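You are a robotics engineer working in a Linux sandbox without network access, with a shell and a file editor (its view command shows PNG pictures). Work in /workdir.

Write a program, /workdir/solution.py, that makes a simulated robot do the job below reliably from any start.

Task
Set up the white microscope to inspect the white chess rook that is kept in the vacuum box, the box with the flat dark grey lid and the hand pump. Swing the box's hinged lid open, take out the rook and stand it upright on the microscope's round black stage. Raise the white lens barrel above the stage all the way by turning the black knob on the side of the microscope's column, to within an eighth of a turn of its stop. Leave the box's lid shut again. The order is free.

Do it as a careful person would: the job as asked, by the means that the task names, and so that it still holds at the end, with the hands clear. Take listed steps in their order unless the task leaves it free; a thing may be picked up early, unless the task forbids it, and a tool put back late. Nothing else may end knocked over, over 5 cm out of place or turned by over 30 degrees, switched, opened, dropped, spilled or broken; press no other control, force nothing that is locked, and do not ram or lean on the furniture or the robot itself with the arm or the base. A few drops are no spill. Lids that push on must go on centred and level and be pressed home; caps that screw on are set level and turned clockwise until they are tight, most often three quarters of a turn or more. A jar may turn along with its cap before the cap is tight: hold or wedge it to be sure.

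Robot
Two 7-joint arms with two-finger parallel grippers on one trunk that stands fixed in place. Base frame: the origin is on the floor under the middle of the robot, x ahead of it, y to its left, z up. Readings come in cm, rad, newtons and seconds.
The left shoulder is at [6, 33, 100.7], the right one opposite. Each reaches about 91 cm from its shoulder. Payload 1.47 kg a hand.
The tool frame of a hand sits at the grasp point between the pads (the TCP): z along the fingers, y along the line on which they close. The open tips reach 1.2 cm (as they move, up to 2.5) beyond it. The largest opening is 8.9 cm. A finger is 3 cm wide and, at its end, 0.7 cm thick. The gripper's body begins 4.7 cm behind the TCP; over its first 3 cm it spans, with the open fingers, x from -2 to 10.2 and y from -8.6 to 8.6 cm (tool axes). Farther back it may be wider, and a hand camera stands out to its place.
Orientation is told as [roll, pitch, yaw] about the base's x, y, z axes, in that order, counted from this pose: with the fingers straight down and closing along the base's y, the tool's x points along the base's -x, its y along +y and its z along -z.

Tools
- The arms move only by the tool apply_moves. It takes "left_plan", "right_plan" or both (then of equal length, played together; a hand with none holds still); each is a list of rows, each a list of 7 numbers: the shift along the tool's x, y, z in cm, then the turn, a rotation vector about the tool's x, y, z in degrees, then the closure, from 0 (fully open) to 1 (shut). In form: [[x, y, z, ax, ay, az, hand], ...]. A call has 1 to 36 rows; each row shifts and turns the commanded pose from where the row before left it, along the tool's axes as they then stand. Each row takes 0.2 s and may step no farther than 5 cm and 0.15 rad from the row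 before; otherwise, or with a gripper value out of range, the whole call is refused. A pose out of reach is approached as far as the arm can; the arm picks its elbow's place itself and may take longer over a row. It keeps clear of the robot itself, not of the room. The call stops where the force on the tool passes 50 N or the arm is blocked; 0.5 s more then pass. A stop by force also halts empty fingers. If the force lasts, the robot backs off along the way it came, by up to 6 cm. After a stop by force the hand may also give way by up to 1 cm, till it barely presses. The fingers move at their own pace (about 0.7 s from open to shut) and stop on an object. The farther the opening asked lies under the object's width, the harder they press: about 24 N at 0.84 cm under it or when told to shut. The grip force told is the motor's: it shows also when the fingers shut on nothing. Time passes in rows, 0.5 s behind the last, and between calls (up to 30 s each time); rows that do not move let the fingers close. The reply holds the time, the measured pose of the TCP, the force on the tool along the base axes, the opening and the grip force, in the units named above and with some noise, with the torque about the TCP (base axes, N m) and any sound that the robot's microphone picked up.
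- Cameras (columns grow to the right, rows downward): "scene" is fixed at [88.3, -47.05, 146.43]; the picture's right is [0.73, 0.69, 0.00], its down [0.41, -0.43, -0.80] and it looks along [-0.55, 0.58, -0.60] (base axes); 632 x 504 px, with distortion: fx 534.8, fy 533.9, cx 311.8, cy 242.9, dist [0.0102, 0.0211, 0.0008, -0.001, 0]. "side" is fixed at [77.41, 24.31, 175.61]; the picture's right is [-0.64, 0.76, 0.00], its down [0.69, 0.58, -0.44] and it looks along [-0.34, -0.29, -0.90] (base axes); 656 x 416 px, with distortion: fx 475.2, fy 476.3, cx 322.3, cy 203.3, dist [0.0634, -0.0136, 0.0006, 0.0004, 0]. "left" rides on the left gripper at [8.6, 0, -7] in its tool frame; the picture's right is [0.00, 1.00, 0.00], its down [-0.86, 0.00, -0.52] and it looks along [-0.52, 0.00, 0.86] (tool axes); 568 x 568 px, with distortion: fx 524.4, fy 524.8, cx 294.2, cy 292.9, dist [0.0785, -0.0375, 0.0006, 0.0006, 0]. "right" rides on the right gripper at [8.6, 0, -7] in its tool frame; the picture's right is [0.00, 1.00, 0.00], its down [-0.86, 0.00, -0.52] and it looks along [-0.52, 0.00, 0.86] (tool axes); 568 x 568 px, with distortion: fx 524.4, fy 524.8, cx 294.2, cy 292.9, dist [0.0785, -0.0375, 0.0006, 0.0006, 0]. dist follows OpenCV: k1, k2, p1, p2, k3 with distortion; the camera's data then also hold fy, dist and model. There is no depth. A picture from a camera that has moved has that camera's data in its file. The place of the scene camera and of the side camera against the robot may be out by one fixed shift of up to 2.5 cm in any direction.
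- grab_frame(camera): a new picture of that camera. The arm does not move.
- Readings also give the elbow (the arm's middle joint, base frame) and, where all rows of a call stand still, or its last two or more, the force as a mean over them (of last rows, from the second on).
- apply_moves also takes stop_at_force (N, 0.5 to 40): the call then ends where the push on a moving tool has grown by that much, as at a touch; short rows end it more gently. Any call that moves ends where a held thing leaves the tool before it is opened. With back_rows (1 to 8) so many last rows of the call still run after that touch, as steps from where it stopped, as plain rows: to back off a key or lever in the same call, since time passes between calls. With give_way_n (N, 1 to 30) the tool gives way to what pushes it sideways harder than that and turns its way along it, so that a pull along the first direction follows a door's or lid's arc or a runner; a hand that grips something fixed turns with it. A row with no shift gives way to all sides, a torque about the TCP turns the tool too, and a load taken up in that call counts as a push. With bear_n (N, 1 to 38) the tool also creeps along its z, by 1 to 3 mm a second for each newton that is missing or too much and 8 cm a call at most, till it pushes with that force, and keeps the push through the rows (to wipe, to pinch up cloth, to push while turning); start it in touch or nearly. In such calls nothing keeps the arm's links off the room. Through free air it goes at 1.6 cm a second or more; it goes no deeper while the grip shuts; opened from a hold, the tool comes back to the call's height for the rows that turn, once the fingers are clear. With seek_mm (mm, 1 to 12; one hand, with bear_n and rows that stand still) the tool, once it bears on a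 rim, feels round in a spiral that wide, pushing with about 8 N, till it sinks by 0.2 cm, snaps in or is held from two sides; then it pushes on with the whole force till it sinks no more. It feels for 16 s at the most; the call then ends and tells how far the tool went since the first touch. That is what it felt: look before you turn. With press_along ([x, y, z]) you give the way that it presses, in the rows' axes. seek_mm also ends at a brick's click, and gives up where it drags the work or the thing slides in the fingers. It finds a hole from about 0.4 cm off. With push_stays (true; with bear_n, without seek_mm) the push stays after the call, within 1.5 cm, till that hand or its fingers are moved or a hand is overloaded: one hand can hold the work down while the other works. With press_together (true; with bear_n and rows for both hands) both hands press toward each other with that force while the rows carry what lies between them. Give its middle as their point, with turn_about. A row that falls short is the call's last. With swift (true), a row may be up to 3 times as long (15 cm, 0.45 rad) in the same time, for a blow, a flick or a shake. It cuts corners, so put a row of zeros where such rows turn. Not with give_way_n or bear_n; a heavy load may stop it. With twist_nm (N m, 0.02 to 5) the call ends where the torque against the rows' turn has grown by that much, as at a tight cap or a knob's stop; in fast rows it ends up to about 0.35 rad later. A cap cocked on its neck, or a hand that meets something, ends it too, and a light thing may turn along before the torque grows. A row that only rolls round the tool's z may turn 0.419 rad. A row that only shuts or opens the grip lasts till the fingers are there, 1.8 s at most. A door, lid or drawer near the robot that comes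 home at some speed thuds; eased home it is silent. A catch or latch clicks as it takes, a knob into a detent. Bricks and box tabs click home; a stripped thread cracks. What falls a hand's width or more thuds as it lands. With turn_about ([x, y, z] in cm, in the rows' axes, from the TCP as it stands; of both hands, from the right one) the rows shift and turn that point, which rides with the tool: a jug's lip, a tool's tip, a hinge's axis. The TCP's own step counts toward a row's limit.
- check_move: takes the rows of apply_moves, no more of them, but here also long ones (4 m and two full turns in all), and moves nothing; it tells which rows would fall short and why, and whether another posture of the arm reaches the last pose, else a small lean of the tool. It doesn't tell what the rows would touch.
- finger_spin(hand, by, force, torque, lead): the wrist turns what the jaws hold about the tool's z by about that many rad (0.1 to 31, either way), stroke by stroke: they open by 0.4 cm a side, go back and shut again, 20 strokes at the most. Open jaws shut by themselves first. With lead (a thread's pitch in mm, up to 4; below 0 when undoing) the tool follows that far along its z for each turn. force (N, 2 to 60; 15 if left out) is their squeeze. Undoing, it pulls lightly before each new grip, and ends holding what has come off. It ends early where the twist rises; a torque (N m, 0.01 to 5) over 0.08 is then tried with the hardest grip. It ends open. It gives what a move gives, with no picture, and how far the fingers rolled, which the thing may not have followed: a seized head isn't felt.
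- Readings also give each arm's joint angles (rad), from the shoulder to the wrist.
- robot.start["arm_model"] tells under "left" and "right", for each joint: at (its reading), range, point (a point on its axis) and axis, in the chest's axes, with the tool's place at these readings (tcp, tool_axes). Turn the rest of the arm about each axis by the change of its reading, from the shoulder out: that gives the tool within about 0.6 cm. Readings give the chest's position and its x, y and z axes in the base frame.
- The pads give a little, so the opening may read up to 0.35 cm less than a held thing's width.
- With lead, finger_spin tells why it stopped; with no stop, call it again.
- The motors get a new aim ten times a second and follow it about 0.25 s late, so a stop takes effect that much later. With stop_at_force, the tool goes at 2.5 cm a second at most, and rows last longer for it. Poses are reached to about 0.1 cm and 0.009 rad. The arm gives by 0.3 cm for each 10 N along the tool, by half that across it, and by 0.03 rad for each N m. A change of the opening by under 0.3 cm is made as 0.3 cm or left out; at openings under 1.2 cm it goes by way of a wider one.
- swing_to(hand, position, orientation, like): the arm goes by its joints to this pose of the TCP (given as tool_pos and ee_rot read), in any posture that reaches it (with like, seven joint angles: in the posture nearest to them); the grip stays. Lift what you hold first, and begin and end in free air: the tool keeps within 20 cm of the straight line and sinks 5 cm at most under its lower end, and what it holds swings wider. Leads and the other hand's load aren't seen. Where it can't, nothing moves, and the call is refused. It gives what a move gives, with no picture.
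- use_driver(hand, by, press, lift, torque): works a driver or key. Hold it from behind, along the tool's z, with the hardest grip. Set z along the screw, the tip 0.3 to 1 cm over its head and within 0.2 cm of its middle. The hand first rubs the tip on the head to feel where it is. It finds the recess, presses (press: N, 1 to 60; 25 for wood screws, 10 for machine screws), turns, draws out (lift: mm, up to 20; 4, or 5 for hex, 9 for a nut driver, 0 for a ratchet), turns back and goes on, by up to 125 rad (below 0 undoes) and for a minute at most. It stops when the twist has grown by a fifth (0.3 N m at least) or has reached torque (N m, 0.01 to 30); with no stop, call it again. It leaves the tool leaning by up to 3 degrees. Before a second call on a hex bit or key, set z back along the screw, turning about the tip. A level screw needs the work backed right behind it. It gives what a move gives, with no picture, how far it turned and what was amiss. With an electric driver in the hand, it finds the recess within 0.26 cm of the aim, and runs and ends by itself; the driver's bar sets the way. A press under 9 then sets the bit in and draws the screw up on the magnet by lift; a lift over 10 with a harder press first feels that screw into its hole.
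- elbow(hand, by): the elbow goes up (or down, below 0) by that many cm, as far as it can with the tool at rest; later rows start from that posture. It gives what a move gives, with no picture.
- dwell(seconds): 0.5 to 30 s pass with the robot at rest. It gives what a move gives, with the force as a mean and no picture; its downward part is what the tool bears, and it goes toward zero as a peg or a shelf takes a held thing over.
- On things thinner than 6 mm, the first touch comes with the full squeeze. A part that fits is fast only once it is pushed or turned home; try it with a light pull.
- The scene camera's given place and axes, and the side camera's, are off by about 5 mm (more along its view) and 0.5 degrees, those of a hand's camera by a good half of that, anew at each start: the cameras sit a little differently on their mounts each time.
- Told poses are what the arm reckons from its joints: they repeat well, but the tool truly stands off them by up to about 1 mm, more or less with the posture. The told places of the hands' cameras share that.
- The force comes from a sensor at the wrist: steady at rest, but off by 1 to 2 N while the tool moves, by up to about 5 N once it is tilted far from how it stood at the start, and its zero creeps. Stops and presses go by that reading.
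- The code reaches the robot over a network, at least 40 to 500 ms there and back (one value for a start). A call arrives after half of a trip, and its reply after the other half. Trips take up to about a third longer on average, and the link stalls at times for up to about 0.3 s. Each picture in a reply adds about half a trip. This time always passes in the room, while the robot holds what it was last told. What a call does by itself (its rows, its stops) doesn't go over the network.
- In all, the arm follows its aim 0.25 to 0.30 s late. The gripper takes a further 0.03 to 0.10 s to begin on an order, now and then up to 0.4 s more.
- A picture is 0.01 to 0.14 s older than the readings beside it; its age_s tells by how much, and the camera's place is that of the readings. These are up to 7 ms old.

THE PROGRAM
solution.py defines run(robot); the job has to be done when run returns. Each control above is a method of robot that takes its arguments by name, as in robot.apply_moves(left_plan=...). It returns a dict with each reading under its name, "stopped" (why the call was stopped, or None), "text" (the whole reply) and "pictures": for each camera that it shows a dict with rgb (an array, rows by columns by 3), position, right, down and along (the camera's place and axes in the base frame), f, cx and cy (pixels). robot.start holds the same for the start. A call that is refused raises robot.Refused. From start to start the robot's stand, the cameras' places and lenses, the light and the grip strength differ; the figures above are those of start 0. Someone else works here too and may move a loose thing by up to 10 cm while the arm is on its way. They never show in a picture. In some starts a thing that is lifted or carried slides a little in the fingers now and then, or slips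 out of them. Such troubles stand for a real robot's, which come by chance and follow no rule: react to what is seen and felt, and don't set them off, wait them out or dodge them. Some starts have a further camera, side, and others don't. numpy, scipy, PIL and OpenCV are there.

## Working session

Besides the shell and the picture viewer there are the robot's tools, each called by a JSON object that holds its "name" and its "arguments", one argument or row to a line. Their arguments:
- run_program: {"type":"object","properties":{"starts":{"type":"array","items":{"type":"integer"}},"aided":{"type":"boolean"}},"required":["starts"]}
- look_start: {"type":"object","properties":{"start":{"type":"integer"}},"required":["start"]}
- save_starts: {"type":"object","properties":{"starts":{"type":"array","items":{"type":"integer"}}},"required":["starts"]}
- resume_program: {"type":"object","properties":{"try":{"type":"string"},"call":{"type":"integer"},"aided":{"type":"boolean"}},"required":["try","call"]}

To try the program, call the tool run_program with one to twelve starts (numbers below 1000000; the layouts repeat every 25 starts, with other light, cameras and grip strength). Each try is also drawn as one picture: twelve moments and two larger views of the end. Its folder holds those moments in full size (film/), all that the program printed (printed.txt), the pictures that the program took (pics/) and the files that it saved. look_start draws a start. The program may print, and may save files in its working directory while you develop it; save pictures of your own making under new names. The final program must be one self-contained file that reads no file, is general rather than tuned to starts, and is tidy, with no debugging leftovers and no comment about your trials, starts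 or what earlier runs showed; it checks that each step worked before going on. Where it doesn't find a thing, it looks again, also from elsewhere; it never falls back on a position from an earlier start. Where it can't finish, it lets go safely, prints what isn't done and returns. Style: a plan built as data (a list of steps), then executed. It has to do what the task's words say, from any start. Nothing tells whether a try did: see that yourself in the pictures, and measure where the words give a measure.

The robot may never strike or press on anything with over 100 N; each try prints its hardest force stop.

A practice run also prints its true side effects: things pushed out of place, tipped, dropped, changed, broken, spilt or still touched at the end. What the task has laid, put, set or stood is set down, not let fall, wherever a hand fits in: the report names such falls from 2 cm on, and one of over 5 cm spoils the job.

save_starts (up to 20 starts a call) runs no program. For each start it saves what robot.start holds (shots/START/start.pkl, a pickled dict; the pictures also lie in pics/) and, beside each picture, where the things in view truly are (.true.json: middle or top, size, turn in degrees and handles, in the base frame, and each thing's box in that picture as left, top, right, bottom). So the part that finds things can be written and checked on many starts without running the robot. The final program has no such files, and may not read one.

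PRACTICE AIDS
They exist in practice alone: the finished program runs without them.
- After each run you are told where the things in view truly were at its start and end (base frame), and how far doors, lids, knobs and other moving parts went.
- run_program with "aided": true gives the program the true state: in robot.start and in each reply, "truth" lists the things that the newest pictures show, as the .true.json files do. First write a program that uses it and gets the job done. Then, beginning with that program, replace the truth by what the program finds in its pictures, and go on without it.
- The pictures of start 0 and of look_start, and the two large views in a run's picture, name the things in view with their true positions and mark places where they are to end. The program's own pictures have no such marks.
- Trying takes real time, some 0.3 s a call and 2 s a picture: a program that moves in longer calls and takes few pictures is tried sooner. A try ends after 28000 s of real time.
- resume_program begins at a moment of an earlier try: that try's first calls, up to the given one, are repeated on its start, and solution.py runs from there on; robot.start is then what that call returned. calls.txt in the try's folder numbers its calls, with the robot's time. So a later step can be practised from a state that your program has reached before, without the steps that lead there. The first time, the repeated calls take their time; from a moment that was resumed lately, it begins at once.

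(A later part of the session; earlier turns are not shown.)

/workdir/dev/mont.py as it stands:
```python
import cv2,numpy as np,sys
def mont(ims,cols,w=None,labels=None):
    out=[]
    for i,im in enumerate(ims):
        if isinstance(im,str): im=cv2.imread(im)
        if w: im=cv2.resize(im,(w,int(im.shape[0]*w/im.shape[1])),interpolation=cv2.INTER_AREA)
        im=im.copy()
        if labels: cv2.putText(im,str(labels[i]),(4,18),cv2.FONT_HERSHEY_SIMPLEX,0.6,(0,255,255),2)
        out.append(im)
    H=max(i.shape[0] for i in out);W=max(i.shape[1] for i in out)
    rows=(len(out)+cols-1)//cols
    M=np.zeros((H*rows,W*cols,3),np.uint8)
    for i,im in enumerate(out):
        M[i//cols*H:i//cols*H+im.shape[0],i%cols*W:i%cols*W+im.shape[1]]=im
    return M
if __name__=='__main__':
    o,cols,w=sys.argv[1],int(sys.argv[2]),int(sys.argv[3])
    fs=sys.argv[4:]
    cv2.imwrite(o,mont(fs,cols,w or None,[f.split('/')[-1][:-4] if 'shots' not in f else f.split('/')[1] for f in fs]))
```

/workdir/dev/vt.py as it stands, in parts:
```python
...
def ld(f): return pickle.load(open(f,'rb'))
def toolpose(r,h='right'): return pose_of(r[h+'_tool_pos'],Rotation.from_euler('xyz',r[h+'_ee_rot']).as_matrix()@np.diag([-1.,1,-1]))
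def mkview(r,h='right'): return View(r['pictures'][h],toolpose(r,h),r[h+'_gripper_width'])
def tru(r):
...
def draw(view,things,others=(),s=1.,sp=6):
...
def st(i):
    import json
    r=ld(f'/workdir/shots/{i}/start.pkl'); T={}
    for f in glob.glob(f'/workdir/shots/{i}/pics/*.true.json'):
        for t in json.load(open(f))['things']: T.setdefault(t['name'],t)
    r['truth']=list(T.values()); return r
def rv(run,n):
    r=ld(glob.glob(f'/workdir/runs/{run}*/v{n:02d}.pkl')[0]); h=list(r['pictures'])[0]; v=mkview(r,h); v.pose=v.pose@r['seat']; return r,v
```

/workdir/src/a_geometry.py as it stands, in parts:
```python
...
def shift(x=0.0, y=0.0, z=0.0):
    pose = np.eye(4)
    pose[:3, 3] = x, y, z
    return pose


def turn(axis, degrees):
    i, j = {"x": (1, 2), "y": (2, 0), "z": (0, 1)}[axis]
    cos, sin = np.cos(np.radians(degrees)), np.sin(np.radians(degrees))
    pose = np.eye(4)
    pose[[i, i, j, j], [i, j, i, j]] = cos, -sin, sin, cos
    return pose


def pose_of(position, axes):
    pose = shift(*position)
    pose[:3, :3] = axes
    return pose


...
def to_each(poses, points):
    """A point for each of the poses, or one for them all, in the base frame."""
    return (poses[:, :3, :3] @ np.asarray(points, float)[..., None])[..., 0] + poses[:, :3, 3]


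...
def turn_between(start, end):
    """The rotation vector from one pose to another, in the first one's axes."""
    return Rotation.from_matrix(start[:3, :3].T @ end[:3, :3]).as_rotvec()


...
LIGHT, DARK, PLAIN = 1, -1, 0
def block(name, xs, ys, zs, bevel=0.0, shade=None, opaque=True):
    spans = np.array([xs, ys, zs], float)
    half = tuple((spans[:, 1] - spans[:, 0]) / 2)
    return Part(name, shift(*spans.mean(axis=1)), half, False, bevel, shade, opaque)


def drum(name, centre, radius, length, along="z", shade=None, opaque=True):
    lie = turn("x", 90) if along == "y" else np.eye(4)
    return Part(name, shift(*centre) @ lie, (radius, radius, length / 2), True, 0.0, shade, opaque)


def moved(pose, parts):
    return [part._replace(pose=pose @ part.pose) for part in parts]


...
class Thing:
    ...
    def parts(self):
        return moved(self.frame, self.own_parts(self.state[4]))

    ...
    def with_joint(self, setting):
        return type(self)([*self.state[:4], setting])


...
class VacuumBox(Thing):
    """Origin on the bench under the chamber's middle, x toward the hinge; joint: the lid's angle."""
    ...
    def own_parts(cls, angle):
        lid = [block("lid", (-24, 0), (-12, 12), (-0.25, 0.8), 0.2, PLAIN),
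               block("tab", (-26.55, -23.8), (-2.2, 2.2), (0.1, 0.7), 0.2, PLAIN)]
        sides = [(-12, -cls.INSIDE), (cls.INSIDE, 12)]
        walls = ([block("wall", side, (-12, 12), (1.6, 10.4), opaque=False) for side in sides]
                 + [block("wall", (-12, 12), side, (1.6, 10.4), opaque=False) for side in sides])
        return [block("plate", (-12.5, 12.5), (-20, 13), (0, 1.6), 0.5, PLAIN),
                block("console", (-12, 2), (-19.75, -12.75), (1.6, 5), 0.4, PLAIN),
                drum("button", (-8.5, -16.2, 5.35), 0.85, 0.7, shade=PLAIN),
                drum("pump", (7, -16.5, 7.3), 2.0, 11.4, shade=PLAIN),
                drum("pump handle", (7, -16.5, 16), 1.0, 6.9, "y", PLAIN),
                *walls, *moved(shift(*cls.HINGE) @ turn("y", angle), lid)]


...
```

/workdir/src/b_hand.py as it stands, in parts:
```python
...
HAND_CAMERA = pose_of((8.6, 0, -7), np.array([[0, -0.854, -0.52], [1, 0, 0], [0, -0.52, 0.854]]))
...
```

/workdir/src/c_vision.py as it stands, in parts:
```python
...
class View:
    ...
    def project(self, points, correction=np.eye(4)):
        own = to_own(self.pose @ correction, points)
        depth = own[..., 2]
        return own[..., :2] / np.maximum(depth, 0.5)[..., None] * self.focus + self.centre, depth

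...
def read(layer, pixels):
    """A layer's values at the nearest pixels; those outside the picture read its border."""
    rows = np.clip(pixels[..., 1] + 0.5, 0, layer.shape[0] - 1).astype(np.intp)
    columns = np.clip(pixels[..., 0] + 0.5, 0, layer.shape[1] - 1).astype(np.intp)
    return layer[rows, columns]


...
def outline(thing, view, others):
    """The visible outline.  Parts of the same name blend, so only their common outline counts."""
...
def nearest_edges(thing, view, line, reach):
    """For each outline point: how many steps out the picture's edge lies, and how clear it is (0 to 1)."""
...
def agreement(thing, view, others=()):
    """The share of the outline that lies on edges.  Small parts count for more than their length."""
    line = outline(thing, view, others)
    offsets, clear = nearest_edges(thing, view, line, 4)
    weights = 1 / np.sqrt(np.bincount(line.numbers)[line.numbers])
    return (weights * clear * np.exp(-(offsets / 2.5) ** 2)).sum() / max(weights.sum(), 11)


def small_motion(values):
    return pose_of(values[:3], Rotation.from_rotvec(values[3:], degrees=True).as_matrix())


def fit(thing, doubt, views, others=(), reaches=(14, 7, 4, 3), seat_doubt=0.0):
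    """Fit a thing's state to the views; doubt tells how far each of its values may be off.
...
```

```bash
cd /workdir; cat dev/calib.py; cat shots/0/pics/*right*.true.json | head -80
```

```text
exec(open('/workdir/dev/vt.py').read())
def calibrate(kind,key,P0,build,groups,reaches=(10,6,4,3,3),others=lambda r:[]):
    names=list(P0); x0=np.array([P0[n] for n in names],float)
    data=[]
    for g,rs in enumerate(groups):
        for r,h in rs:
            t=tru(r)
            if key in t: data.append((g,mkview(r,h),t[key],others(r)))
    told=[d[1].pose for d in data]
    x=np.r_[x0,np.zeros(6*len(groups))]; n=len(names)
    def setp(x): kind.own_parts=staticmethod(lambda j,P=dict(zip(names,x[:n])): build(P,j))
    for reach in reaches:
        setp(x)
        for d,p in zip(data,told): d[1].pose=p@small_motion(x[n+6*d[0]:n+6*d[0]+6])
        M=[]
        for g,v,t,o in data:
            m=match(v,t,o,reach,5); parts=t.parts()
            M.append((m,m[1]/np.array([parts[k].half for k in m[0]]).reshape(-1,3)))
        for d,p in zip(data,told): d[1].pose=p
        def f(x):
            setp(x); e=[(x[:n]-x0)/1.,x[n:]/.3]
            for (g,v,t,o),((nu,pl,no,ed,_,cl),rel) in zip(data,M):
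                if len(nu)==0: continue
                parts=t.parts(); pl=rel*np.array([p.half for p in parts])[nu]
                px=outline_pixels(v,parts,nu,pl,small_motion(x[n+6*g:n+6*g+6]))
                off=((px-ed)*no).sum(1)/(reach/4); e.append(np.sqrt(cl*np.log1p(off**2))*np.sign(off))
            return np.concatenate(e)
        x=least_squares(f,x,max_nfev=8).x
    setp(x)
    for d,p in zip(data,told): d[1].pose=p@small_motion(x[n+6*d[0]:n+6*d[0]+6])
    print({k:round(float(v),2) for k,v in zip(names,x)}); print(x[n:].reshape(-1,6))
    return data
{"time_s": 0.0, "things": [{"name": "vacuum box lid", "centre": [63.8, -17.5, 84.7], "handles": [[50.4, -17.5, 84.8]], "moves": "turns", "axis": [0.0, 1.0, 0.0], "pivot": [76.0, -18.0, 84.4], "now": -0.0, "shut_open": [0.0, 100.0], "box": [127, 244, 384, 453]}, {"name": "microscope stage", "top": [52.5, 30.0, 77.0], "size": [9.0, 9.0], "yaw": -90.0}, {"name": "microscope focus knob", "centre": [63.0, 25.3, 89.0], "handles": [[63.0, 25.0, 89.0]], "moves": "turns", "axis": [0.0, -1.0, 0.0], "pivot": [63.0, 26.0, 89.0], "now": 300.0, "shut_open": [0.0, 300.0]}, {"name": "microscope head", "centre": [54.2, 30.0, 88.6], "moves": "slides", "axis": [0.0, 0.0, -1.0], "now": 3.6, "shut_open": [0.0, 3.7]}]}
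```

```bash
cd /workdir; cat > /tmp/a.py <<'E'
exec(open('/workdir/dev/vt.py').read())
ims=[]
for n in (19,20):
    r,v=rv('009',n); t=tru(r)['box']; print(n,t.state)
    L=outline(t,v,[]); off,cl=nearest_edges(t,v,L,7)
    P=t.parts()
    for k in np.unique(L.numbers):
        m=(L.numbers==k)
        print('  ',P[k].name,m.sum(),'clear %.2f'%cl[m].mean(),'off',np.percentile(off[m],[10,50,90]))
    f,_=fit(t,(2,2,0,5,3),[v]); print('  fit',f.state-t.state, agreement(t,v),agreement(f,v))
    ims+= [draw(v,[t],s=1.6),draw(v,[f],s=1.6)]
cv2.imwrite('view/a.png',np.vstack([np.hstack(ims[:2]),np.hstack(ims[2:])]))
E
python /tmp/a.py
```

```text
19 [ 64.1 -17.5  74.   -0.   99.9]
   plate 178 clear 1.00 off [-0.95 -0.38  0.72]
   console 83 clear 0.80 off [-2.7  -0.63  1.4 ]
   button 12 clear 1.00 off [-1.71 -0.4   0.27]
   pump 42 clear 0.99 off [-1.15 -0.06  0.63]
   pump handle 36 clear 1.00 off [-1.14 -0.08  0.99]
   lid 67 clear 1.00 off [-0.22  0.33  1.07]
  fit [ 0.01  0.07  0.   -0.33 -1.89] 0.8473641823256653 0.8970515437943237
20 [ 64.1 -17.5  74.   -0.   99.9]
   plate 25 clear 1.00 off [-3.26 -0.39  0.72]
   pump 22 clear 0.87 off [-2.61 -1.18  1.23]
   pump handle 31 clear 1.00 off [-1.62 -0.91  0.78]
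   lid 79 clear 1.00 off [-2.53 -1.45  2.15]
   tab 24 clear 1.00 off [-1.27  0.31  3.64]
  fit [ 0.13  0.22  0.   -0.63 -0.59] 0.6758572169183832 0.8043090518303846
```

View /workdir/view/a.png

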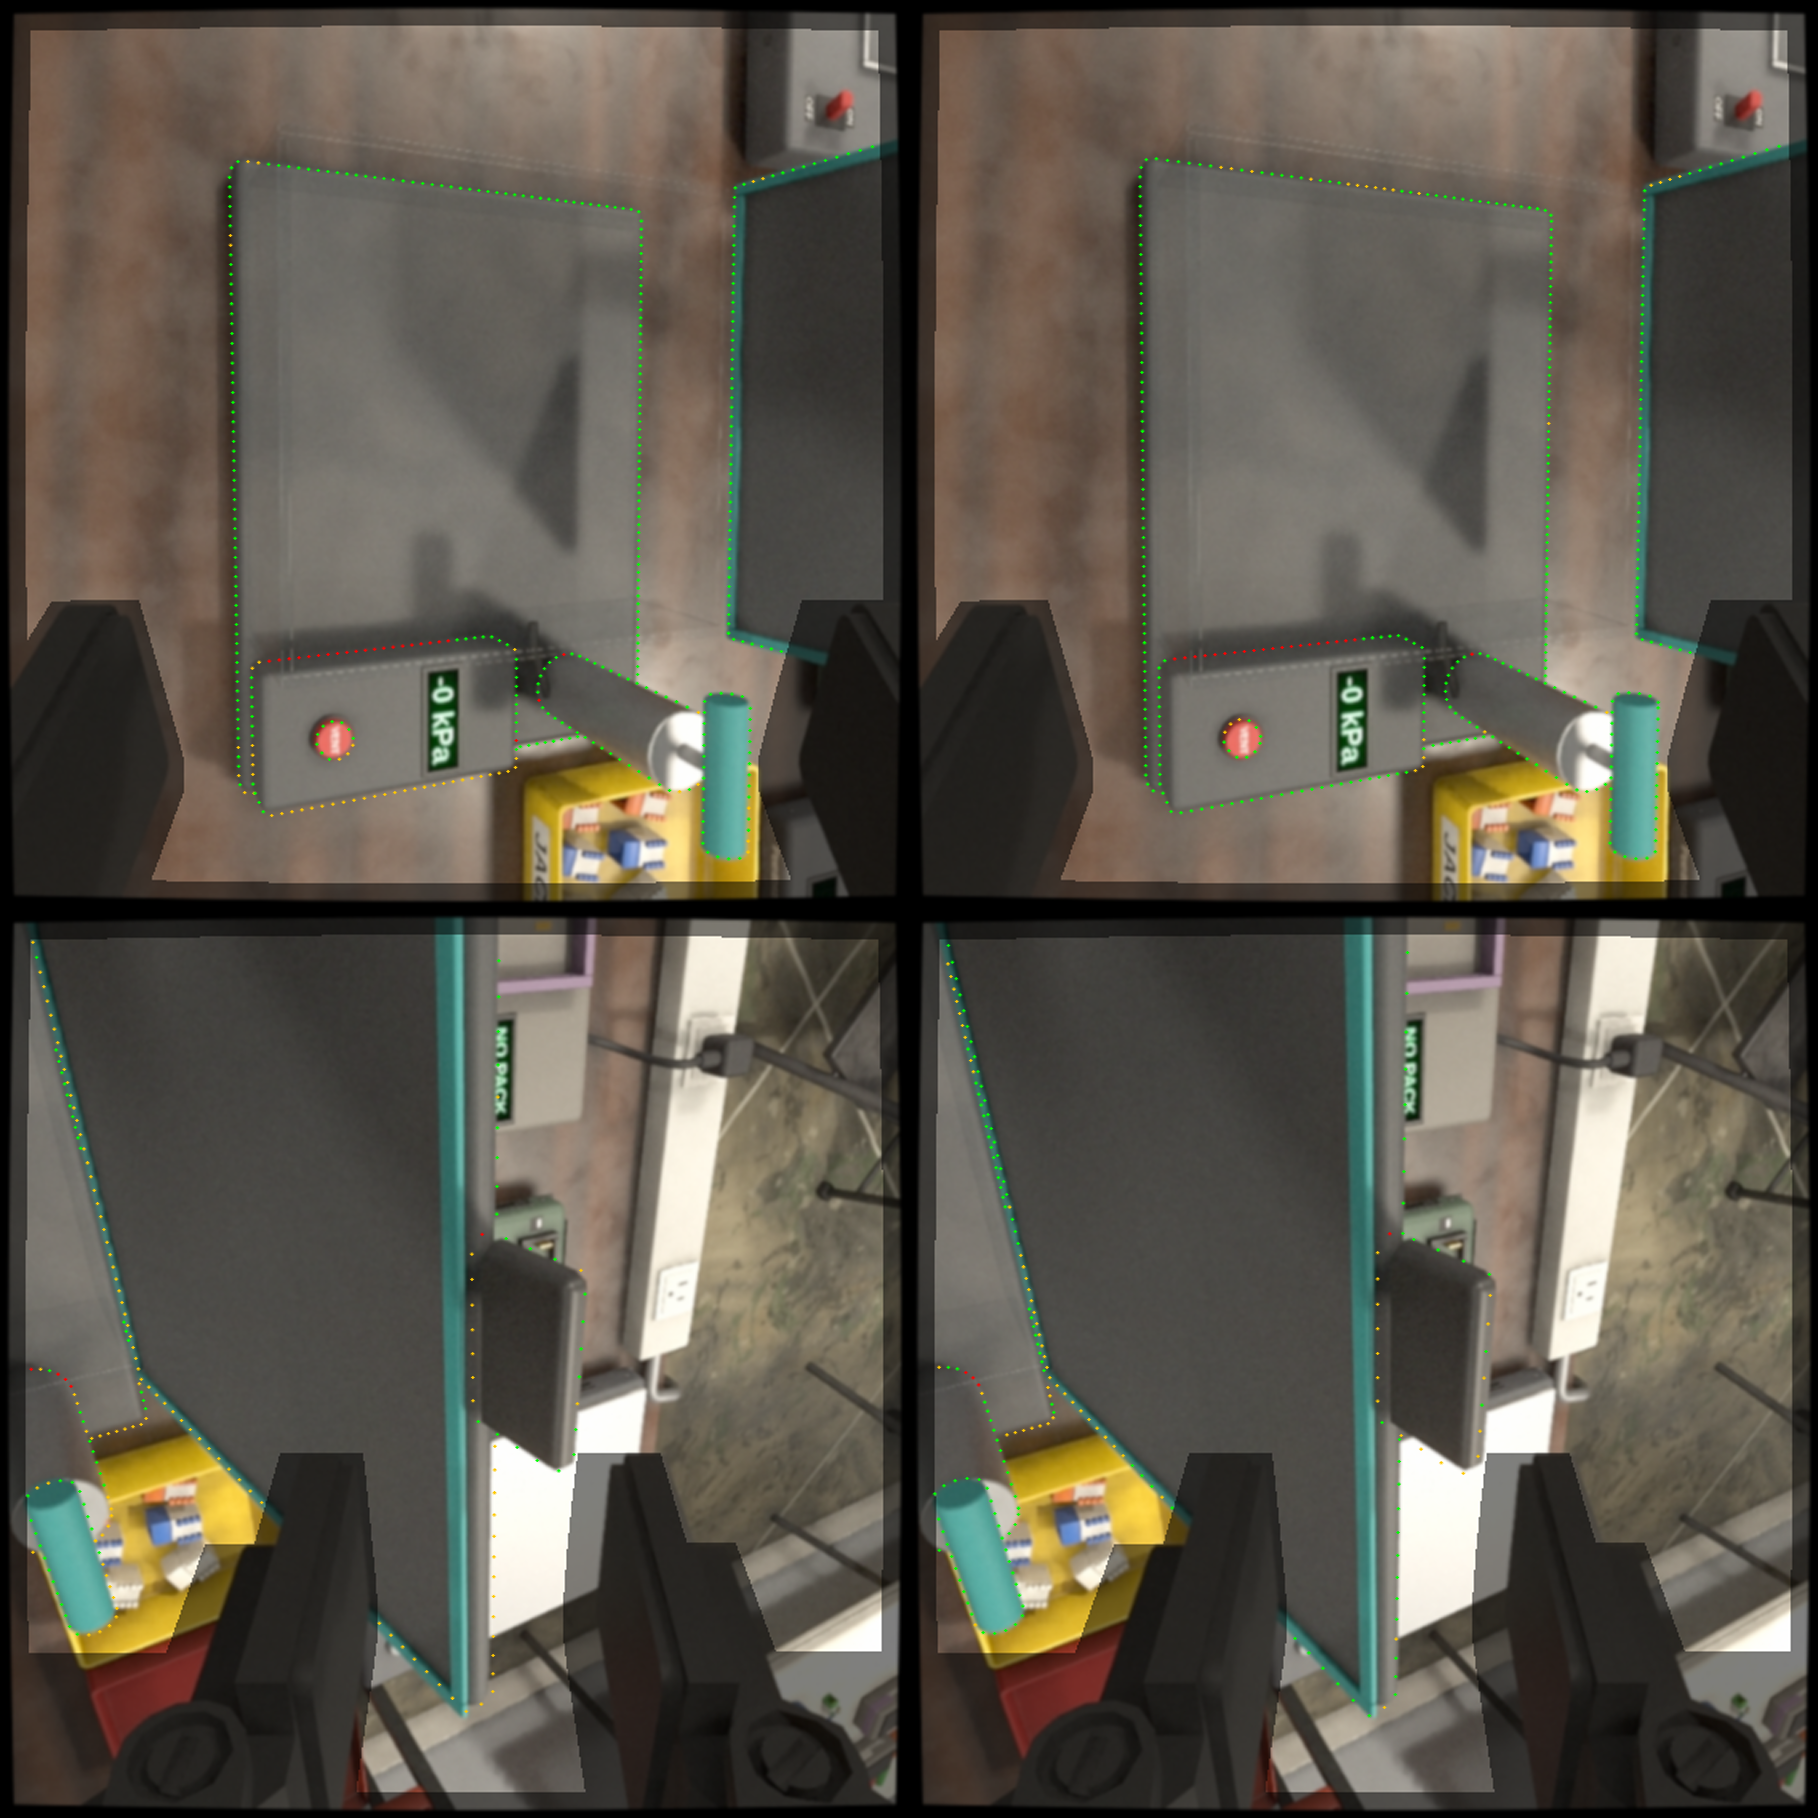

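```bash
cd /workdir; for d in runs/00[3-8]*; do echo == $d; grep -i -n "lid" $d/printed.txt | head -14 | cut -c1-200; done; grep -n -A12 "open the lid" runs/009_start0/moves.txt | cut -c1-220
```

```text
== runs/003_start0
26:{'stopped': None, 'text': 'right hand would fall short: row 1 (row 1: the arm would meet the other arm; short by 41.0 cm and 0.0 rad; no clear posture reaches the last pose from here)', 'right hand
== runs/004_start0
== runs/005_start0
6:   lid 5.1 []
8:   lid 25.0 []
10:   lid 45.2 []
12:   lid 69.7 []
14:   lid 88.1 []
16:   lid 97.9 []
18:   lid 100.0 []
20:   lid 100.0
26:   lid 100.0
== runs/005_start1
6:   lid 4.7 []
8:   lid 25.2 []
10:   lid 45.4 []
12:   lid 70.1 []
14:   lid 88.0 []
16:   lid 97.8 []
18:   lid 100.0 []
20:   lid 100.0
26:   lid 100.0
== runs/006_start0
== runs/007_start2
6:lid 98.6
== runs/007_start3
6:lid 98.9
22:lid 100.0
== runs/008_start0
36:>> open the lid
37-swing dq0.00 t76 p[ 55.76  -2.82 103.05] w8.84 F[ 1.  -0.3  0.4] q[ 0.21  0.27  0.02  1.75  1.01  1.27 -2.25] armroom 18.3  
38-swing dq0.03 t77 p[ 50.8  -21.99 111.3 ] w8.84 F[ 0.2 -0.2 -0.2] q[ 0.13 -0.21 -0.08  1.95  0.43  1.27 -2.2 ] armroom 19.9  
39-play2  t80 p[ 50.85 -21.95 111.33] w3.54 F[0.4 0.1 0.4] q[ 0.13 -0.21 -0.08  1.94  0.43  1.27 -2.2 ] armroom 20.1  
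40-swing dq0.01 t82 p[ 51.52 -29.61 103.79] w3.54 F[0.  0.1 0. ] q[ 0.2  -0.23 -0.05  2.14 -0.18  1.05 -1.46] armroom 14.1  
41-swing dq0.02 t84 p[ 53.49 -31.03 101.23] w3.54 F[-0.5  0.2 -0.1] q[ 0.26 -0.25 -0.02  2.33 -0.79  0.81 -0.72] armroom 13.4  
42-swing dq0.02 t86 p[ 52.83 -24.86  97.41] w3.54 F[-0.1  0.5 -0.2] q[ 0.33 -0.26 -0.    2.53 -1.42  0.59  0.02] armroom 13.3  
43-swing dq0.02 t88 p[ 45.05 -17.41  89.55] w3.54 F[-0.3  0.3  0. ] q[ 0.4  -0.27  0.02  2.72 -2.03  0.37  0.76] armroom 14.3  
44-play1  t89 p[ 44.94 -17.03  89.64] w3.54 F[-0.5  1.   0.2] q[ 0.4  -0.27  0.03  2.72 -2.01  0.36  0.75] armroom 14.2  
45-play5 {'stop_at_force': 8} t92 p[ 50.18 -17.23  85.64] w3.54 F[-0.3  0.   0.1] q[ 0.4   0.01 -0.01  2.54 -2.27  0.41  1.  ] armroom 7.6  
46-play34  t101 p[ 79.68 -17.36 109.9 ] w3.54 F[-0.1  0.1 -0.6] q[ 0.31  0.66 -0.13  0.95 -0.04  1.02 -1.32] armroom 11.6  
47-play3  t103 p[ 76.45 -17.36 115.32] w3.54 F[ 0.  -0.4 -0.3] q[ 0.33  0.55 -0.13  0.97 -0.06  1.11 -1.32] armroom 13.7  
48-swing dq0.02 t105 p[ 63.95 -20.93 115.7 ] w3.54 F[-0.7  0.1 -0.8] q[ 0.27  0.04 -0.13  1.63  0.22  1.01 -1.57] armroom 22.2  
```

```bash
cd /workdir; cat > dev/calib.py <<'E'
exec(open('/workdir/dev/vt.py').read())
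def calibrate(kind,P0,build,data,reaches=(8,6,4,3,3),others=()):
    """data: list of (group, view, thing); group has own camera seat error"""
    names=list(P0); x0=np.array([P0[n] for n in names],float); G=1+max(d[0] for d in data)
    told=[d[1].pose for d in data]
    x=np.r_[x0,np.zeros(6*G)]; n=len(names)
    def setp(x): kind.own_parts=staticmethod(lambda j,P=dict(zip(names,x[:n])): build(P,j))
    for reach in reaches:
        setp(x)
        for d,p in zip(data,told): d[1].pose=p@small_motion(x[n+6*d[0]:n+6*d[0]+6])
        M=[]
        for g,v,t in data:
            L=outline(t,v,others); off,cl=nearest_edges(t,v,L,reach); parts=t.parts()
            M.append((L,v.project(L.points)[0]+L.steps*off[:,None],cl,L.places/np.array([parts[k].half for k in L.numbers]).reshape(-1,3)))
        for d,p in zip(data,told): d[1].pose=p
        def f(x):
            setp(x); e=[(x[:n]-x0)/.3,x[n:]/.15]
            for (g,v,t),(L,ed,cl,rel) in zip(data,M):
                if len(cl)==0: continue
                parts=t.parts(); pl=rel*np.array([p.half for p in parts])[L.numbers]
                px=v.project(to_each(np.array([p.pose for p in parts])[L.numbers],pl),small_motion(x[n+6*g:n+6*g+6]))[0]
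                off=((px-ed)*L.steps).sum(1)/(L.steps**2).sum(1)/(reach/4); e.append(np.sqrt(cl*np.log1p(off**2))*np.sign(off))
            return np.concatenate(e)
        x=least_squares(f,x,max_nfev=8).x
    setp(x)
    for d,p in zip(data,told): d[1].pose=p@small_motion(x[n+6*d[0]:n+6*d[0]+6])
    print({k:round(float(v),2) for k,v in zip(names,x)}); print(x[n:].reshape(-1,6)[:4])
E
cat > /tmp/a.py <<'E'
exec(open('/workdir/dev/calib.py').read())
P0=dict(lx=-24,ly=12,lz=.8,gx=-24,gx1=0,gy=12,gz=-.25,tx=-26.55,ty=2.2,tz0=.1,tz1=.7,px0=-12.5,px1=12.5,py0=-20,py1=13,cx0=-12,cx1=2,cy0=-19.75,cy1=-12.75,cz=5,bx=-8.5,by=-16.2,br=.85,ux=7,uy=-16.5,ur=2,uz=13,hz=16,hr=1,hl=6.9)
def build(P,a):
    g=type('G',(),P)
    lid=[block('lid',(g.lx,0),(-g.ly,g.ly),(0,g.lz),.2,PLAIN),block('gasket',(g.gx,g.gx1),(-g.gy,g.gy),(g.gz,0),0,PLAIN),block('tab',(g.tx,-23.8),(-g.ty,g.ty),(g.tz0,g.tz1),.2,PLAIN)]
    return [block("plate",(g.px0,g.px1),(g.py0,g.py1),(0,1.6),.5,PLAIN),block("console",(g.cx0,g.cx1),(g.cy0,g.cy1),(1.6,g.cz),.4,PLAIN),drum("button",(g.bx,g.by,5.35),g.br,.7,shade=PLAIN),
      drum("pump",(g.ux,g.uy,(g.uz+1.6)/2),g.ur,g.uz-1.6,shade=PLAIN),drum("pump handle",(g.ux,g.uy,g.hz),g.hr,g.hl,"y",PLAIN),*moved(shift(12,0,10.4)@turn('y',a),lid)]
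data=[]
for n in (9,10,11,12,13,17,18,19,20):
    r,v=rv('009',n); t=tru(r).get('box')
    if t: data.append((0,v,t))
for k,i in enumerate((0,1,2,4,5,8)):
    r=st(i); data.append((k+1,mkview(r),tru(r)['box']))
print([round(agreement(t,v),2) for g,v,t in data])
calibrate(VacuumBox,P0,build,data)
print([round(agreement(t,v),2) for g,v,t in data])
ims=[draw(v,[t],s=1.6) for g,v,t in [data[k] for k in (0,1,-8,-7)]]
cv2.imwrite('view/a.png',np.vstack([np.hstack(ims[:2]),np.hstack(ims[2:])]))
E
time python /tmp/a.py
```

```text
[np.float64(0.88), np.float64(0.57), np.float64(0.85), np.float64(0.82), np.float64(0.6), np.float64(0.42), np.float64(0.6), np.float64(0.85), np.float64(0.68), np.float64(0.73), np.float64(0.81), np.float64(0.8), np.float64(0.53), np.float64(0.53), np.float64(0.67)]
{'lx': -23.92, 'ly': 11.92, 'lz': 0.91, 'gx': -23.95, 'gx1': -0.33, 'gy': 11.94, 'gz': -0.3, 'tx': -26.15, 'ty': 2.02, 'tz0': 0.01, 'tz1': 0.95, 'px0': -12.33, 'px1': 12.68, 'py0': -19.96, 'py1': 12.97, 'cx0': -11.85, 'cx1': 2.08, 'cy0': -19.68, 'cy1': -12.71, 'cz': 4.98, 'bx': -8.31, 'by': -16.26, 'br': 0.78, 'ux': 7.1, 'uy': -16.46, 'ur': 1.98, 'uz': 13.0, 'hz': 16.1, 'hr': 0.99, 'hl': 6.86}
[[ 0.07  0.07 -0.02  0.07  0.14 -0.2 ]
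 [-0.23 -0.    0.21 -0.16 -0.03 -0.15]
 [-0.06 -0.13 -0.1  -0.27  0.19 -0.1 ]
 [-0.12 -0.24 -0.23 -0.09  0.14 -0.26]]
[np.float64(0.91), np.float64(0.69), np.float64(0.93), np.float64(0.89), np.float64(0.69), np.float64(0.91), np.float64(0.88), np.float64(0.93), np.float64(0.91), np.float64(0.94), np.float64(0.93), np.float64(0.92), np.float64(0.96), np.float64(0.94), np.float64(0.95)]
real	0m13.803s
user	0m17.477s
sys	0m0.295s
```

View /workdir/view/a.png

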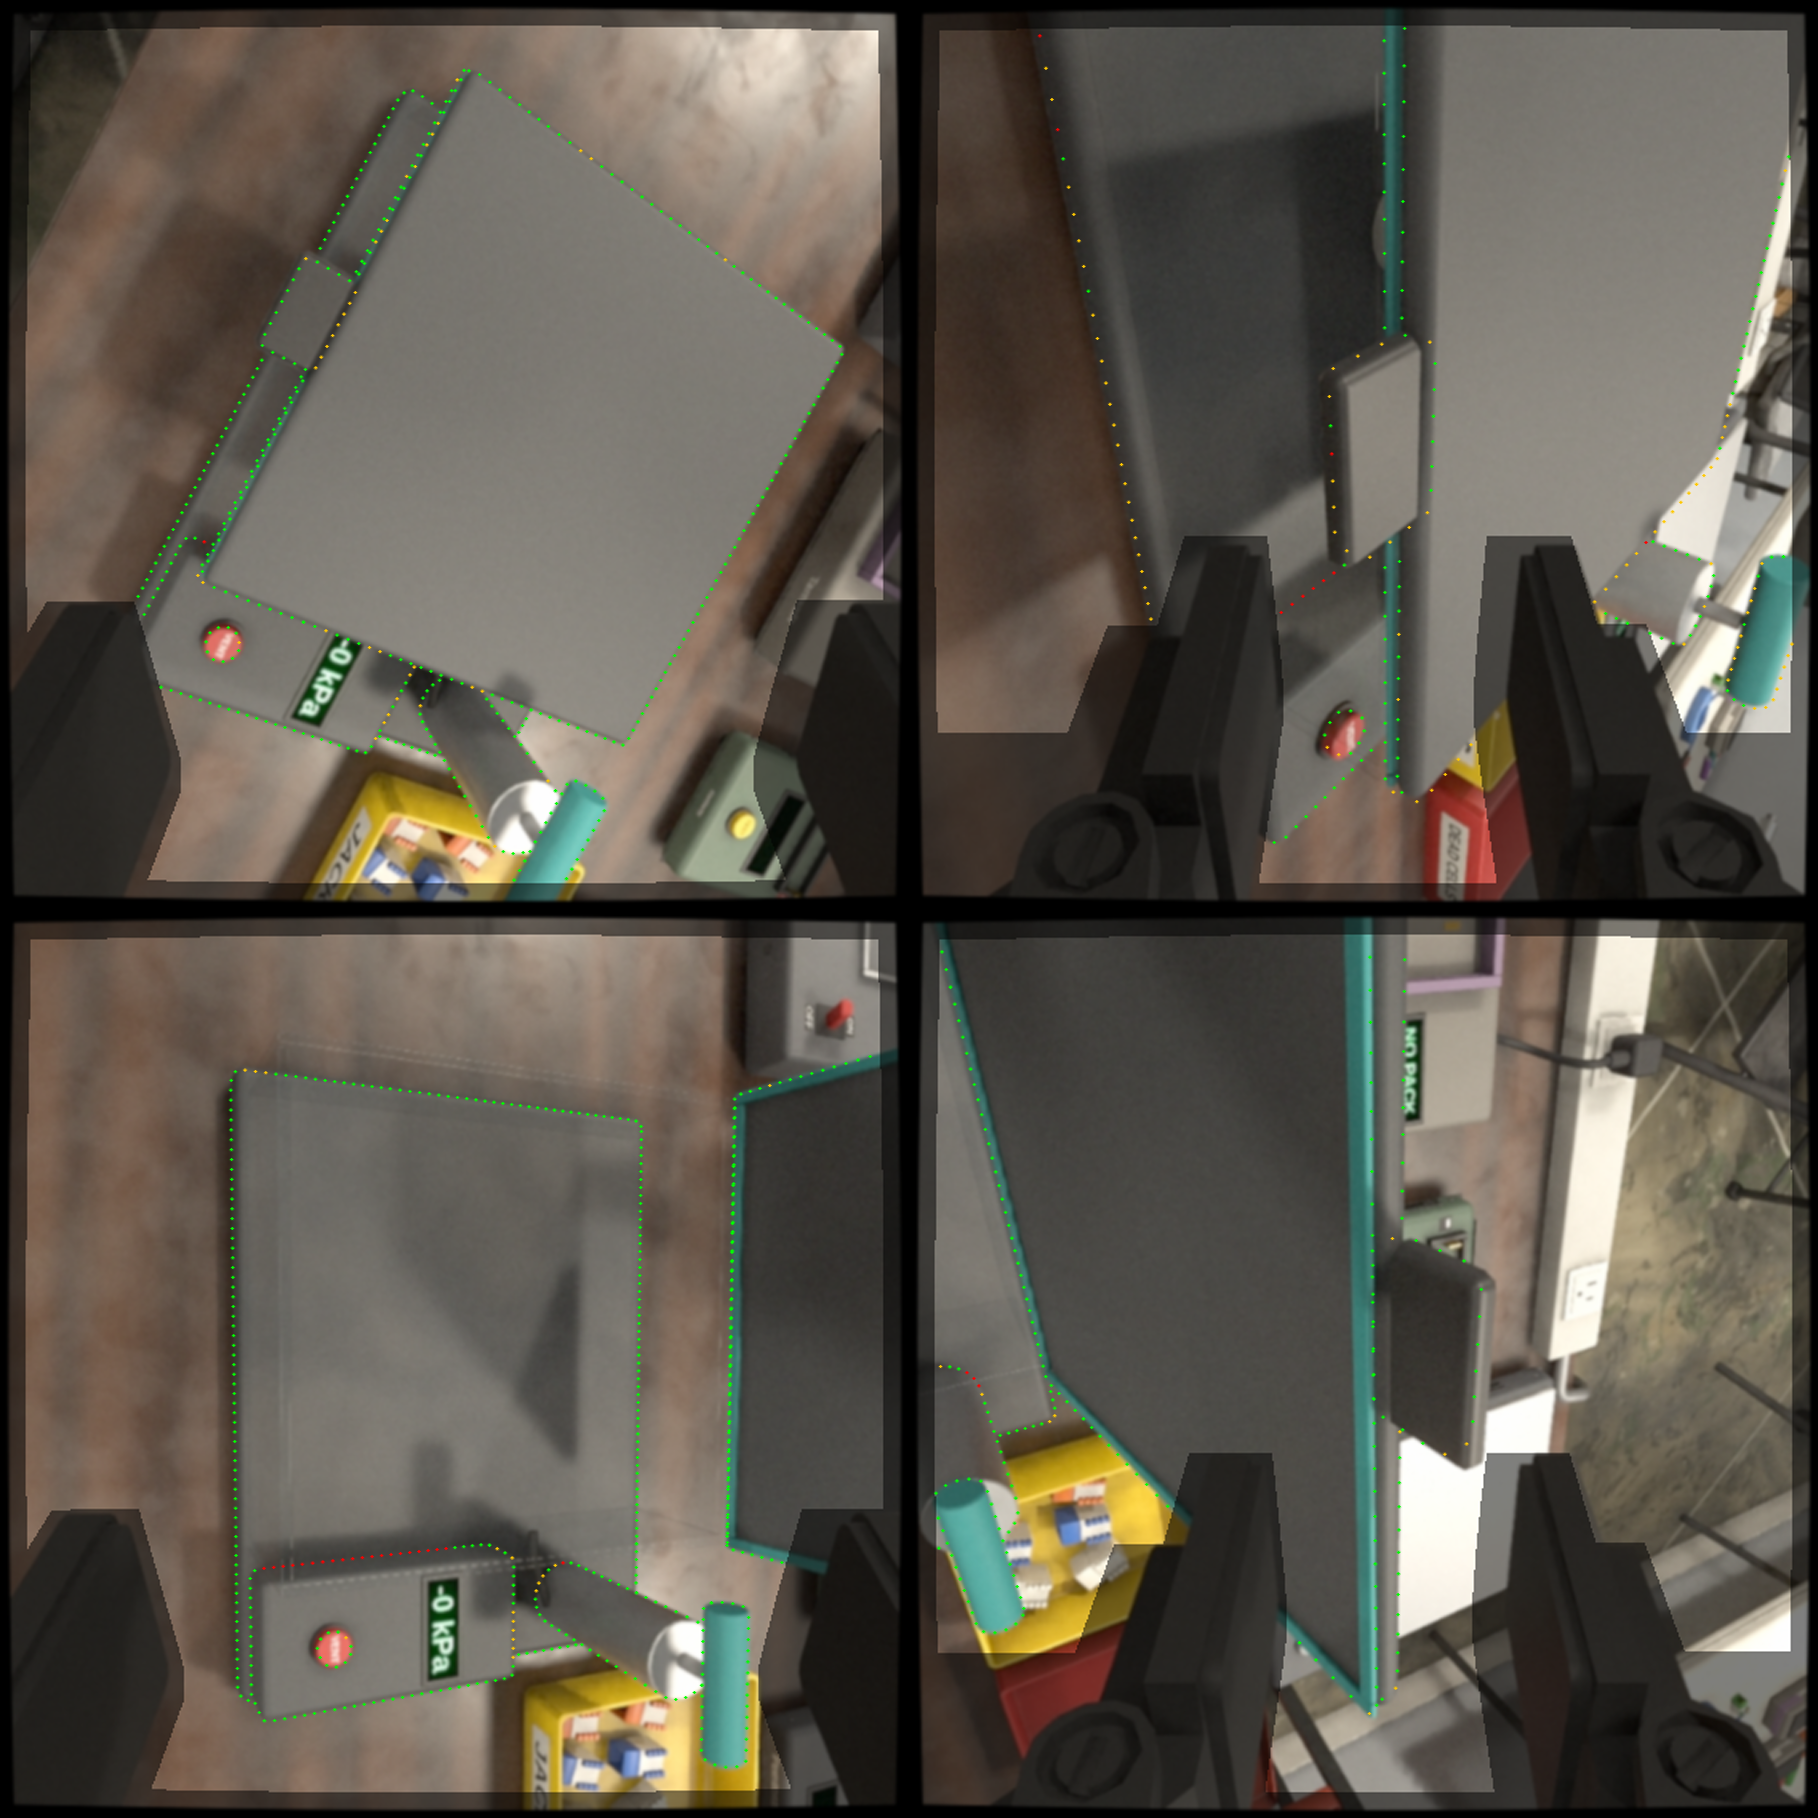

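```bash
cd /workdir; cat > /tmp/a.py <<'E'
exec(open('/workdir/dev/vt.py').read())
for n in range(2,25):
    r=ld(f'/workdir/runs/009_start0/v{n:02d}.pkl'); v=mkview(r); T=np.linalg.inv(toolpose(r))@v.pose
    p=r['pictures']['right']
    print(n,T[:3,3],np.degrees(turn_between(pose_of((0,0,0),Rotation.from_matrix(HAND_CAMERA[:3,:3]).as_matrix()),T)),p.get('age_s'),np.array(r['right_joint angles']))
print(r['seat'][:3,3],np.degrees(Rotation.from_matrix(r['seat'][:3,:3]).as_rotvec()))
for n in (9,10,11,12,13,17,18,19,20,22):
    r,v=rv('009',n); t=tru(r).get('box')
    if not t: continue
    f,s=fit(t,(0,0,0,0,0),[v],seat_doubt=.3,reaches=(8,6,4,3)); print(n,s[:3,3],np.degrees(Rotation.from_matrix(s[:3,:3]).as_rotvec()),'%.2f'%agreement(t,v))
E
python /tmp/a.py
```

```text
2 [ 8.65  0.05 -6.98] [ 0.1  -0.06  0.09] 0.04 [ 1.06 -0.3  -0.37  1.61 -0.11  1.81 -2.46]
3 [ 8.65 -0.04 -6.96] [0.11 0.03 0.07] 0.043 [ 0.92  0.12  0.07  1.83  0.25  0.66 -1.84]
4 [ 8.67 -0.04 -7.  ] [ 0.14  0.19 -0.01] 0.033 [ 0.55  0.23  0.08  1.97  1.57  0.73 -2.25]
5 [ 8.4  -0.02 -7.13] [0.43 0.09 0.04] 0.027 [ 0.28  0.76  0.12  1.55  1.6   1.28 -2.3 ]
6 [ 8.6  -0.03 -6.94] [ 0.16  0.07 -0.04] 0.017 [ 0.28  0.76  0.13  1.56  1.61  1.28 -2.32]
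7 [ 8.67 -0.1  -6.93] [ 0.24  0.13 -0.  ] 0.035 [ 0.42  0.97  0.14  1.28  1.82  1.12 -2.33]
8 [ 8.58 -0.02 -6.97] [0.13 0.19 0.05] 0.043 [ 0.27  0.76  0.14  1.56  1.6   1.28 -2.32]
9 [ 8.66  0.04 -6.91] [0.07 0.1  0.11] 0.042 [ 0.13 -0.21 -0.08  1.95  0.43  1.27 -2.2 ]
10 [ 8.57  0.07 -7.01] [ 0.23 -0.19  0.15] 0.035 [ 0.4  -0.27  0.02  2.72 -2.03  0.37  0.76]
11 [ 8.65 -0.03 -6.97] [0.11 0.11 0.11] 0.045 [ 0.27 -0.46 -0.19  2.28  0.48  0.92 -1.82]
12 [ 8.67 -0.09 -6.98] [0.11 0.18 0.04] 0.029 [ 0.26 -0.19 -0.2   2.13  0.62  0.94 -1.92]
13 [ 8.69 -0.03 -6.88] [-0.08 -0.01  0.07] 0.014 [ 0.25  0.51  0.02  1.56 -0.01  1.08 -1.57]
14 [ 8.68  0.03 -6.98] [0.07 0.   0.11] 0.03 [ 0.74  0.79  0.09  1.16 -0.06  1.2  -1.52]
15 [ 8.61 -0.06 -6.97] [0.21 0.19 0.08] 0.04 [ 0.8   0.59  0.3   2.1  -2.23  1.14  2.66]
16 [ 8.56 -0.03 -7.  ] [0.32 0.16 0.04] 0.046 [ 1.15  0.84  0.06  1.56 -1.92  0.99  2.4 ]
17 [ 8.55 -0.01 -6.99] [0.25 0.04 0.07] 0.031 [ 0.69 -0.49  0.02  2.43 -1.05  0.98  1.84]
18 [ 8.63 -0.05 -6.86] [ 0.09 -0.03  0.21] 0.032 [ 0.25  0.5   0.02  1.03 -0.16  1.09 -1.27]
19 [ 8.66 -0.01 -6.95] [0.11 0.09 0.09] 0.018 [ 0.26 -0.45 -0.18  2.27  0.48  0.92 -1.81]
20 [ 8.72 -0.02 -6.98] [0.14 0.14 0.1 ] 0.039 [ 0.27  0.54 -0.03  0.97 -0.12  1.12 -1.29]
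21 [ 8.66 -0.06 -6.97] [0.13 0.12 0.06] 0.032 [ 0.22 -0.44 -0.15  2.27  0.51  0.93 -1.83]
22 [ 8.57 -0.01 -7.02] [0.11 0.08 0.17] 0.027 [ 0.3   0.5  -0.08  1.03 -0.1   1.09 -1.29]
23 [ 8.66 -0.03 -6.95] [0.15 0.08 0.1 ] 0.019 [ 0.28 -0.45 -0.19  2.27  0.49  0.92 -1.82]
24 [ 8.67 -0.05 -7.07] [0.2  0.17 0.19] 0.036 [ 0.27  0.53 -0.03  0.99 -0.13  1.11 -1.29]
[-0.13  0.28  0.16] [ 0.2  -0.33  0.04]
9 [-0.43 -0.03 -0.14] [-0.03  0.54 -0.18] 0.91
10 [ 0.28 -0.19 -0.02] [-0.58 -0.3  -0.39] 0.84
11 [ 0.08  0.28 -0.1 ] [ 0.29 -0.07 -0.23] 0.91
12 [-0.04  0.16 -0.11] [ 0.23  0.05 -0.27] 0.86
13 [ 0.13 -0.41  0.  ] [-0.67 -0.11 -0.19] 0.80
17 [ 0.21 -0.21 -0.13] [-0.39  0.09 -0.11] 0.91
18 [0.14 0.06 0.08] [ 0.27 -0.17 -0.68] 0.83
19 [ 0.08  0.3  -0.09] [ 0.29 -0.07 -0.26] 0.90
20 [ 0.06  0.16 -0.19] [ 0.42  0.03 -0.58] 0.76
22 [0.15 0.06 0.  ] [ 0.28 -0.12 -0.66] 0.82
```

```bash
cd /workdir; python - <<'E'
s=open('src/a_geometry.py').read()
s=s.replace('''        lid = [block("lid", (-24, 0), (-12, 12), (-0.25, 0.8), 0.2, PLAIN),
               block("tab", (-26.55, -23.8), (-2.2, 2.2), (0.1, 0.7), 0.2, PLAIN)]''','''        lid = [block("lid", (-24, 0), (-12, 12), (0, 0.8), 0.2, PLAIN),
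               block("gasket", (-24, -0.2), (-12, 12), (-0.3, 0), shade=PLAIN),
               block("tab", (-cls.TAB_REACH, -23.8), (-2.1, 2.1), (0.1, 0.7), 0.15, PLAIN)]''')
s=s.replace('''drum("button", (-8.5, -16.2, 5.35), 0.85, 0.7''','''drum("button", (-8.45, -16.25, 5.35), 0.8, 0.7''')
open('src/a_geometry.py','w').write(s)
E
cat > /tmp/a.py <<'E'
exec(open('/workdir/dev/vt.py').read())
for n in (9,11,17,19):
    r,v=rv('009',n); t=tru(r)['box']; out=[]
    for a in (0,100):
        f,_=fit(VacuumBox(t.state+(.5,.5,0,1,0)).with_joint(a),(2,2,0,5,0),[v]); out.append('%d: %.2f %s'%(a,agreement(f,v),(f.state-t.state)[[0,1,3]]))
    print(n,t.state[4],out)
for n in (10,18,20,22,24):
    r,v=rv('009',n); t=tru(r)['box']; print(n,t.state[4])
    for da in (0,-.6,-1.2,-1.8,-2.4,-3.6,.6,1.2,2.4):
        f,_=fit(VacuumBox(t.state+(.1,.1,0,-.2,da)),(.5,.5,0,1,1),[v]); print('   ',da,'%.2f'%agreement(f,v),(f.state-t.state)[[0,1,3,4]])
E
python /tmp/a.py
```

```text
9 -0.0 ['0: 0.92 [ 0.01 -0.01 -0.19]', '100: 0.55 [ 0.27  0.03 -0.98]']
11 99.0 ['0: 0.65 [ 0.    0.09 -0.3 ]', '100: 0.74 [ 0.24  0.11 -1.09]']
17 99.0 ['0: 0.66 [ 0.26  0.21 -0.12]', '100: 0.91 [ 0.28  0.19 -0.14]']
19 99.9 ['0: 0.67 [ 0.    0.1  -0.32]', '100: 0.89 [ 0.    0.08 -0.33]']
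10 -0.0
    0 0.75 [-0.09  0.32 -0.36 -0.09]
    -0.6 0.74 [-0.09  0.32 -0.36 -0.08]
    -1.2 0.69 [-0.1   0.26 -0.2  -0.4 ]
    -1.8 0.74 [-0.1   0.26 -0.22 -0.09]
    -2.4 0.67 [-0.1   0.3  -0.35 -0.91]
    -3.6 0.56 [-0.08  0.33 -0.49 -3.25]
    0.6 0.75 [-0.1   0.32 -0.34 -0.07]
    1.2 0.69 [-0.09  0.33 -0.45  0.83]
    2.4 0.64 [-0.1   0.3  -0.29  1.98]
18 99.0
    0 0.85 [ 0.15  0.35 -0.73 -0.76]
    -0.6 0.86 [ 0.15  0.35 -0.71 -0.75]
    -1.2 0.85 [ 0.15  0.35 -0.74 -0.73]
    -1.8 0.76 [ 0.17  0.32 -0.82 -2.22]
    -2.4 0.77 [ 0.17  0.31 -0.82 -2.23]
    -3.6 0.76 [ 0.17  0.32 -0.83 -2.24]
    0.6 0.87 [ 0.15  0.34 -0.72 -0.74]
    1.2 0.76 [ 0.17  0.22 -0.89 -0.11]
    2.4 0.67 [ 0.16  0.31 -0.79  1.06]
20 99.9
    0 0.81 [ 0.17  0.34 -0.71 -0.79]
    -0.6 0.82 [ 0.16  0.32 -0.67 -0.75]
    -1.2 0.83 [ 0.16  0.33 -0.66 -0.74]
    -1.8 0.72 [ 0.23  0.33 -0.93 -2.36]
    -2.4 0.72 [ 0.24  0.35 -0.95 -2.38]
    -3.6 0.72 [ 0.24  0.34 -0.95 -2.37]
    0.6 0.82 [ 0.17  0.33 -0.68 -0.76]
    1.2 0.81 [ 0.16  0.31 -0.67 -0.75]
    2.4 0.61 [ 0.24  0.26 -1.06  0.69]
22 98.9
    0 0.86 [ 0.13  0.33 -0.69 -0.77]
    -0.6 0.86 [ 0.13  0.34 -0.68 -0.79]
    -1.2 0.86 [ 0.13  0.34 -0.68 -0.78]
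    -1.8 0.77 [ 0.15  0.3  -0.78 -2.24]
    -2.4 0.76 [ 0.15  0.3  -0.79 -2.25]
    -3.6 0.77 [ 0.14  0.31 -0.77 -2.21]
    0.6 0.86 [ 0.13  0.33 -0.67 -0.78]
    1.2 0.86 [ 0.13  0.32 -0.68 -0.73]
    2.4 0.66 [ 0.13  0.27 -0.74  0.99]
24 99.9
    0 0.86 [ 0.09  0.27 -0.47 -0.49]
    -0.6 0.85 [ 0.09  0.27 -0.47 -0.49]
    -1.2 0.86 [ 0.09  0.26 -0.47 -0.48]
    -1.8 0.73 [ 0.17  0.27 -0.75 -2.14]
    -2.4 0.74 [ 0.19  0.31 -0.8  -2.18]
    -3.6 0.63 [ 0.2   0.36 -0.78 -3.73]
    0.6 0.86 [ 0.09  0.27 -0.46 -0.48]
    1.2 0.86 [ 0.08  0.26 -0.45 -0.47]
    2.4 0.62 [ 0.17  0.21 -0.78  1.06]
```

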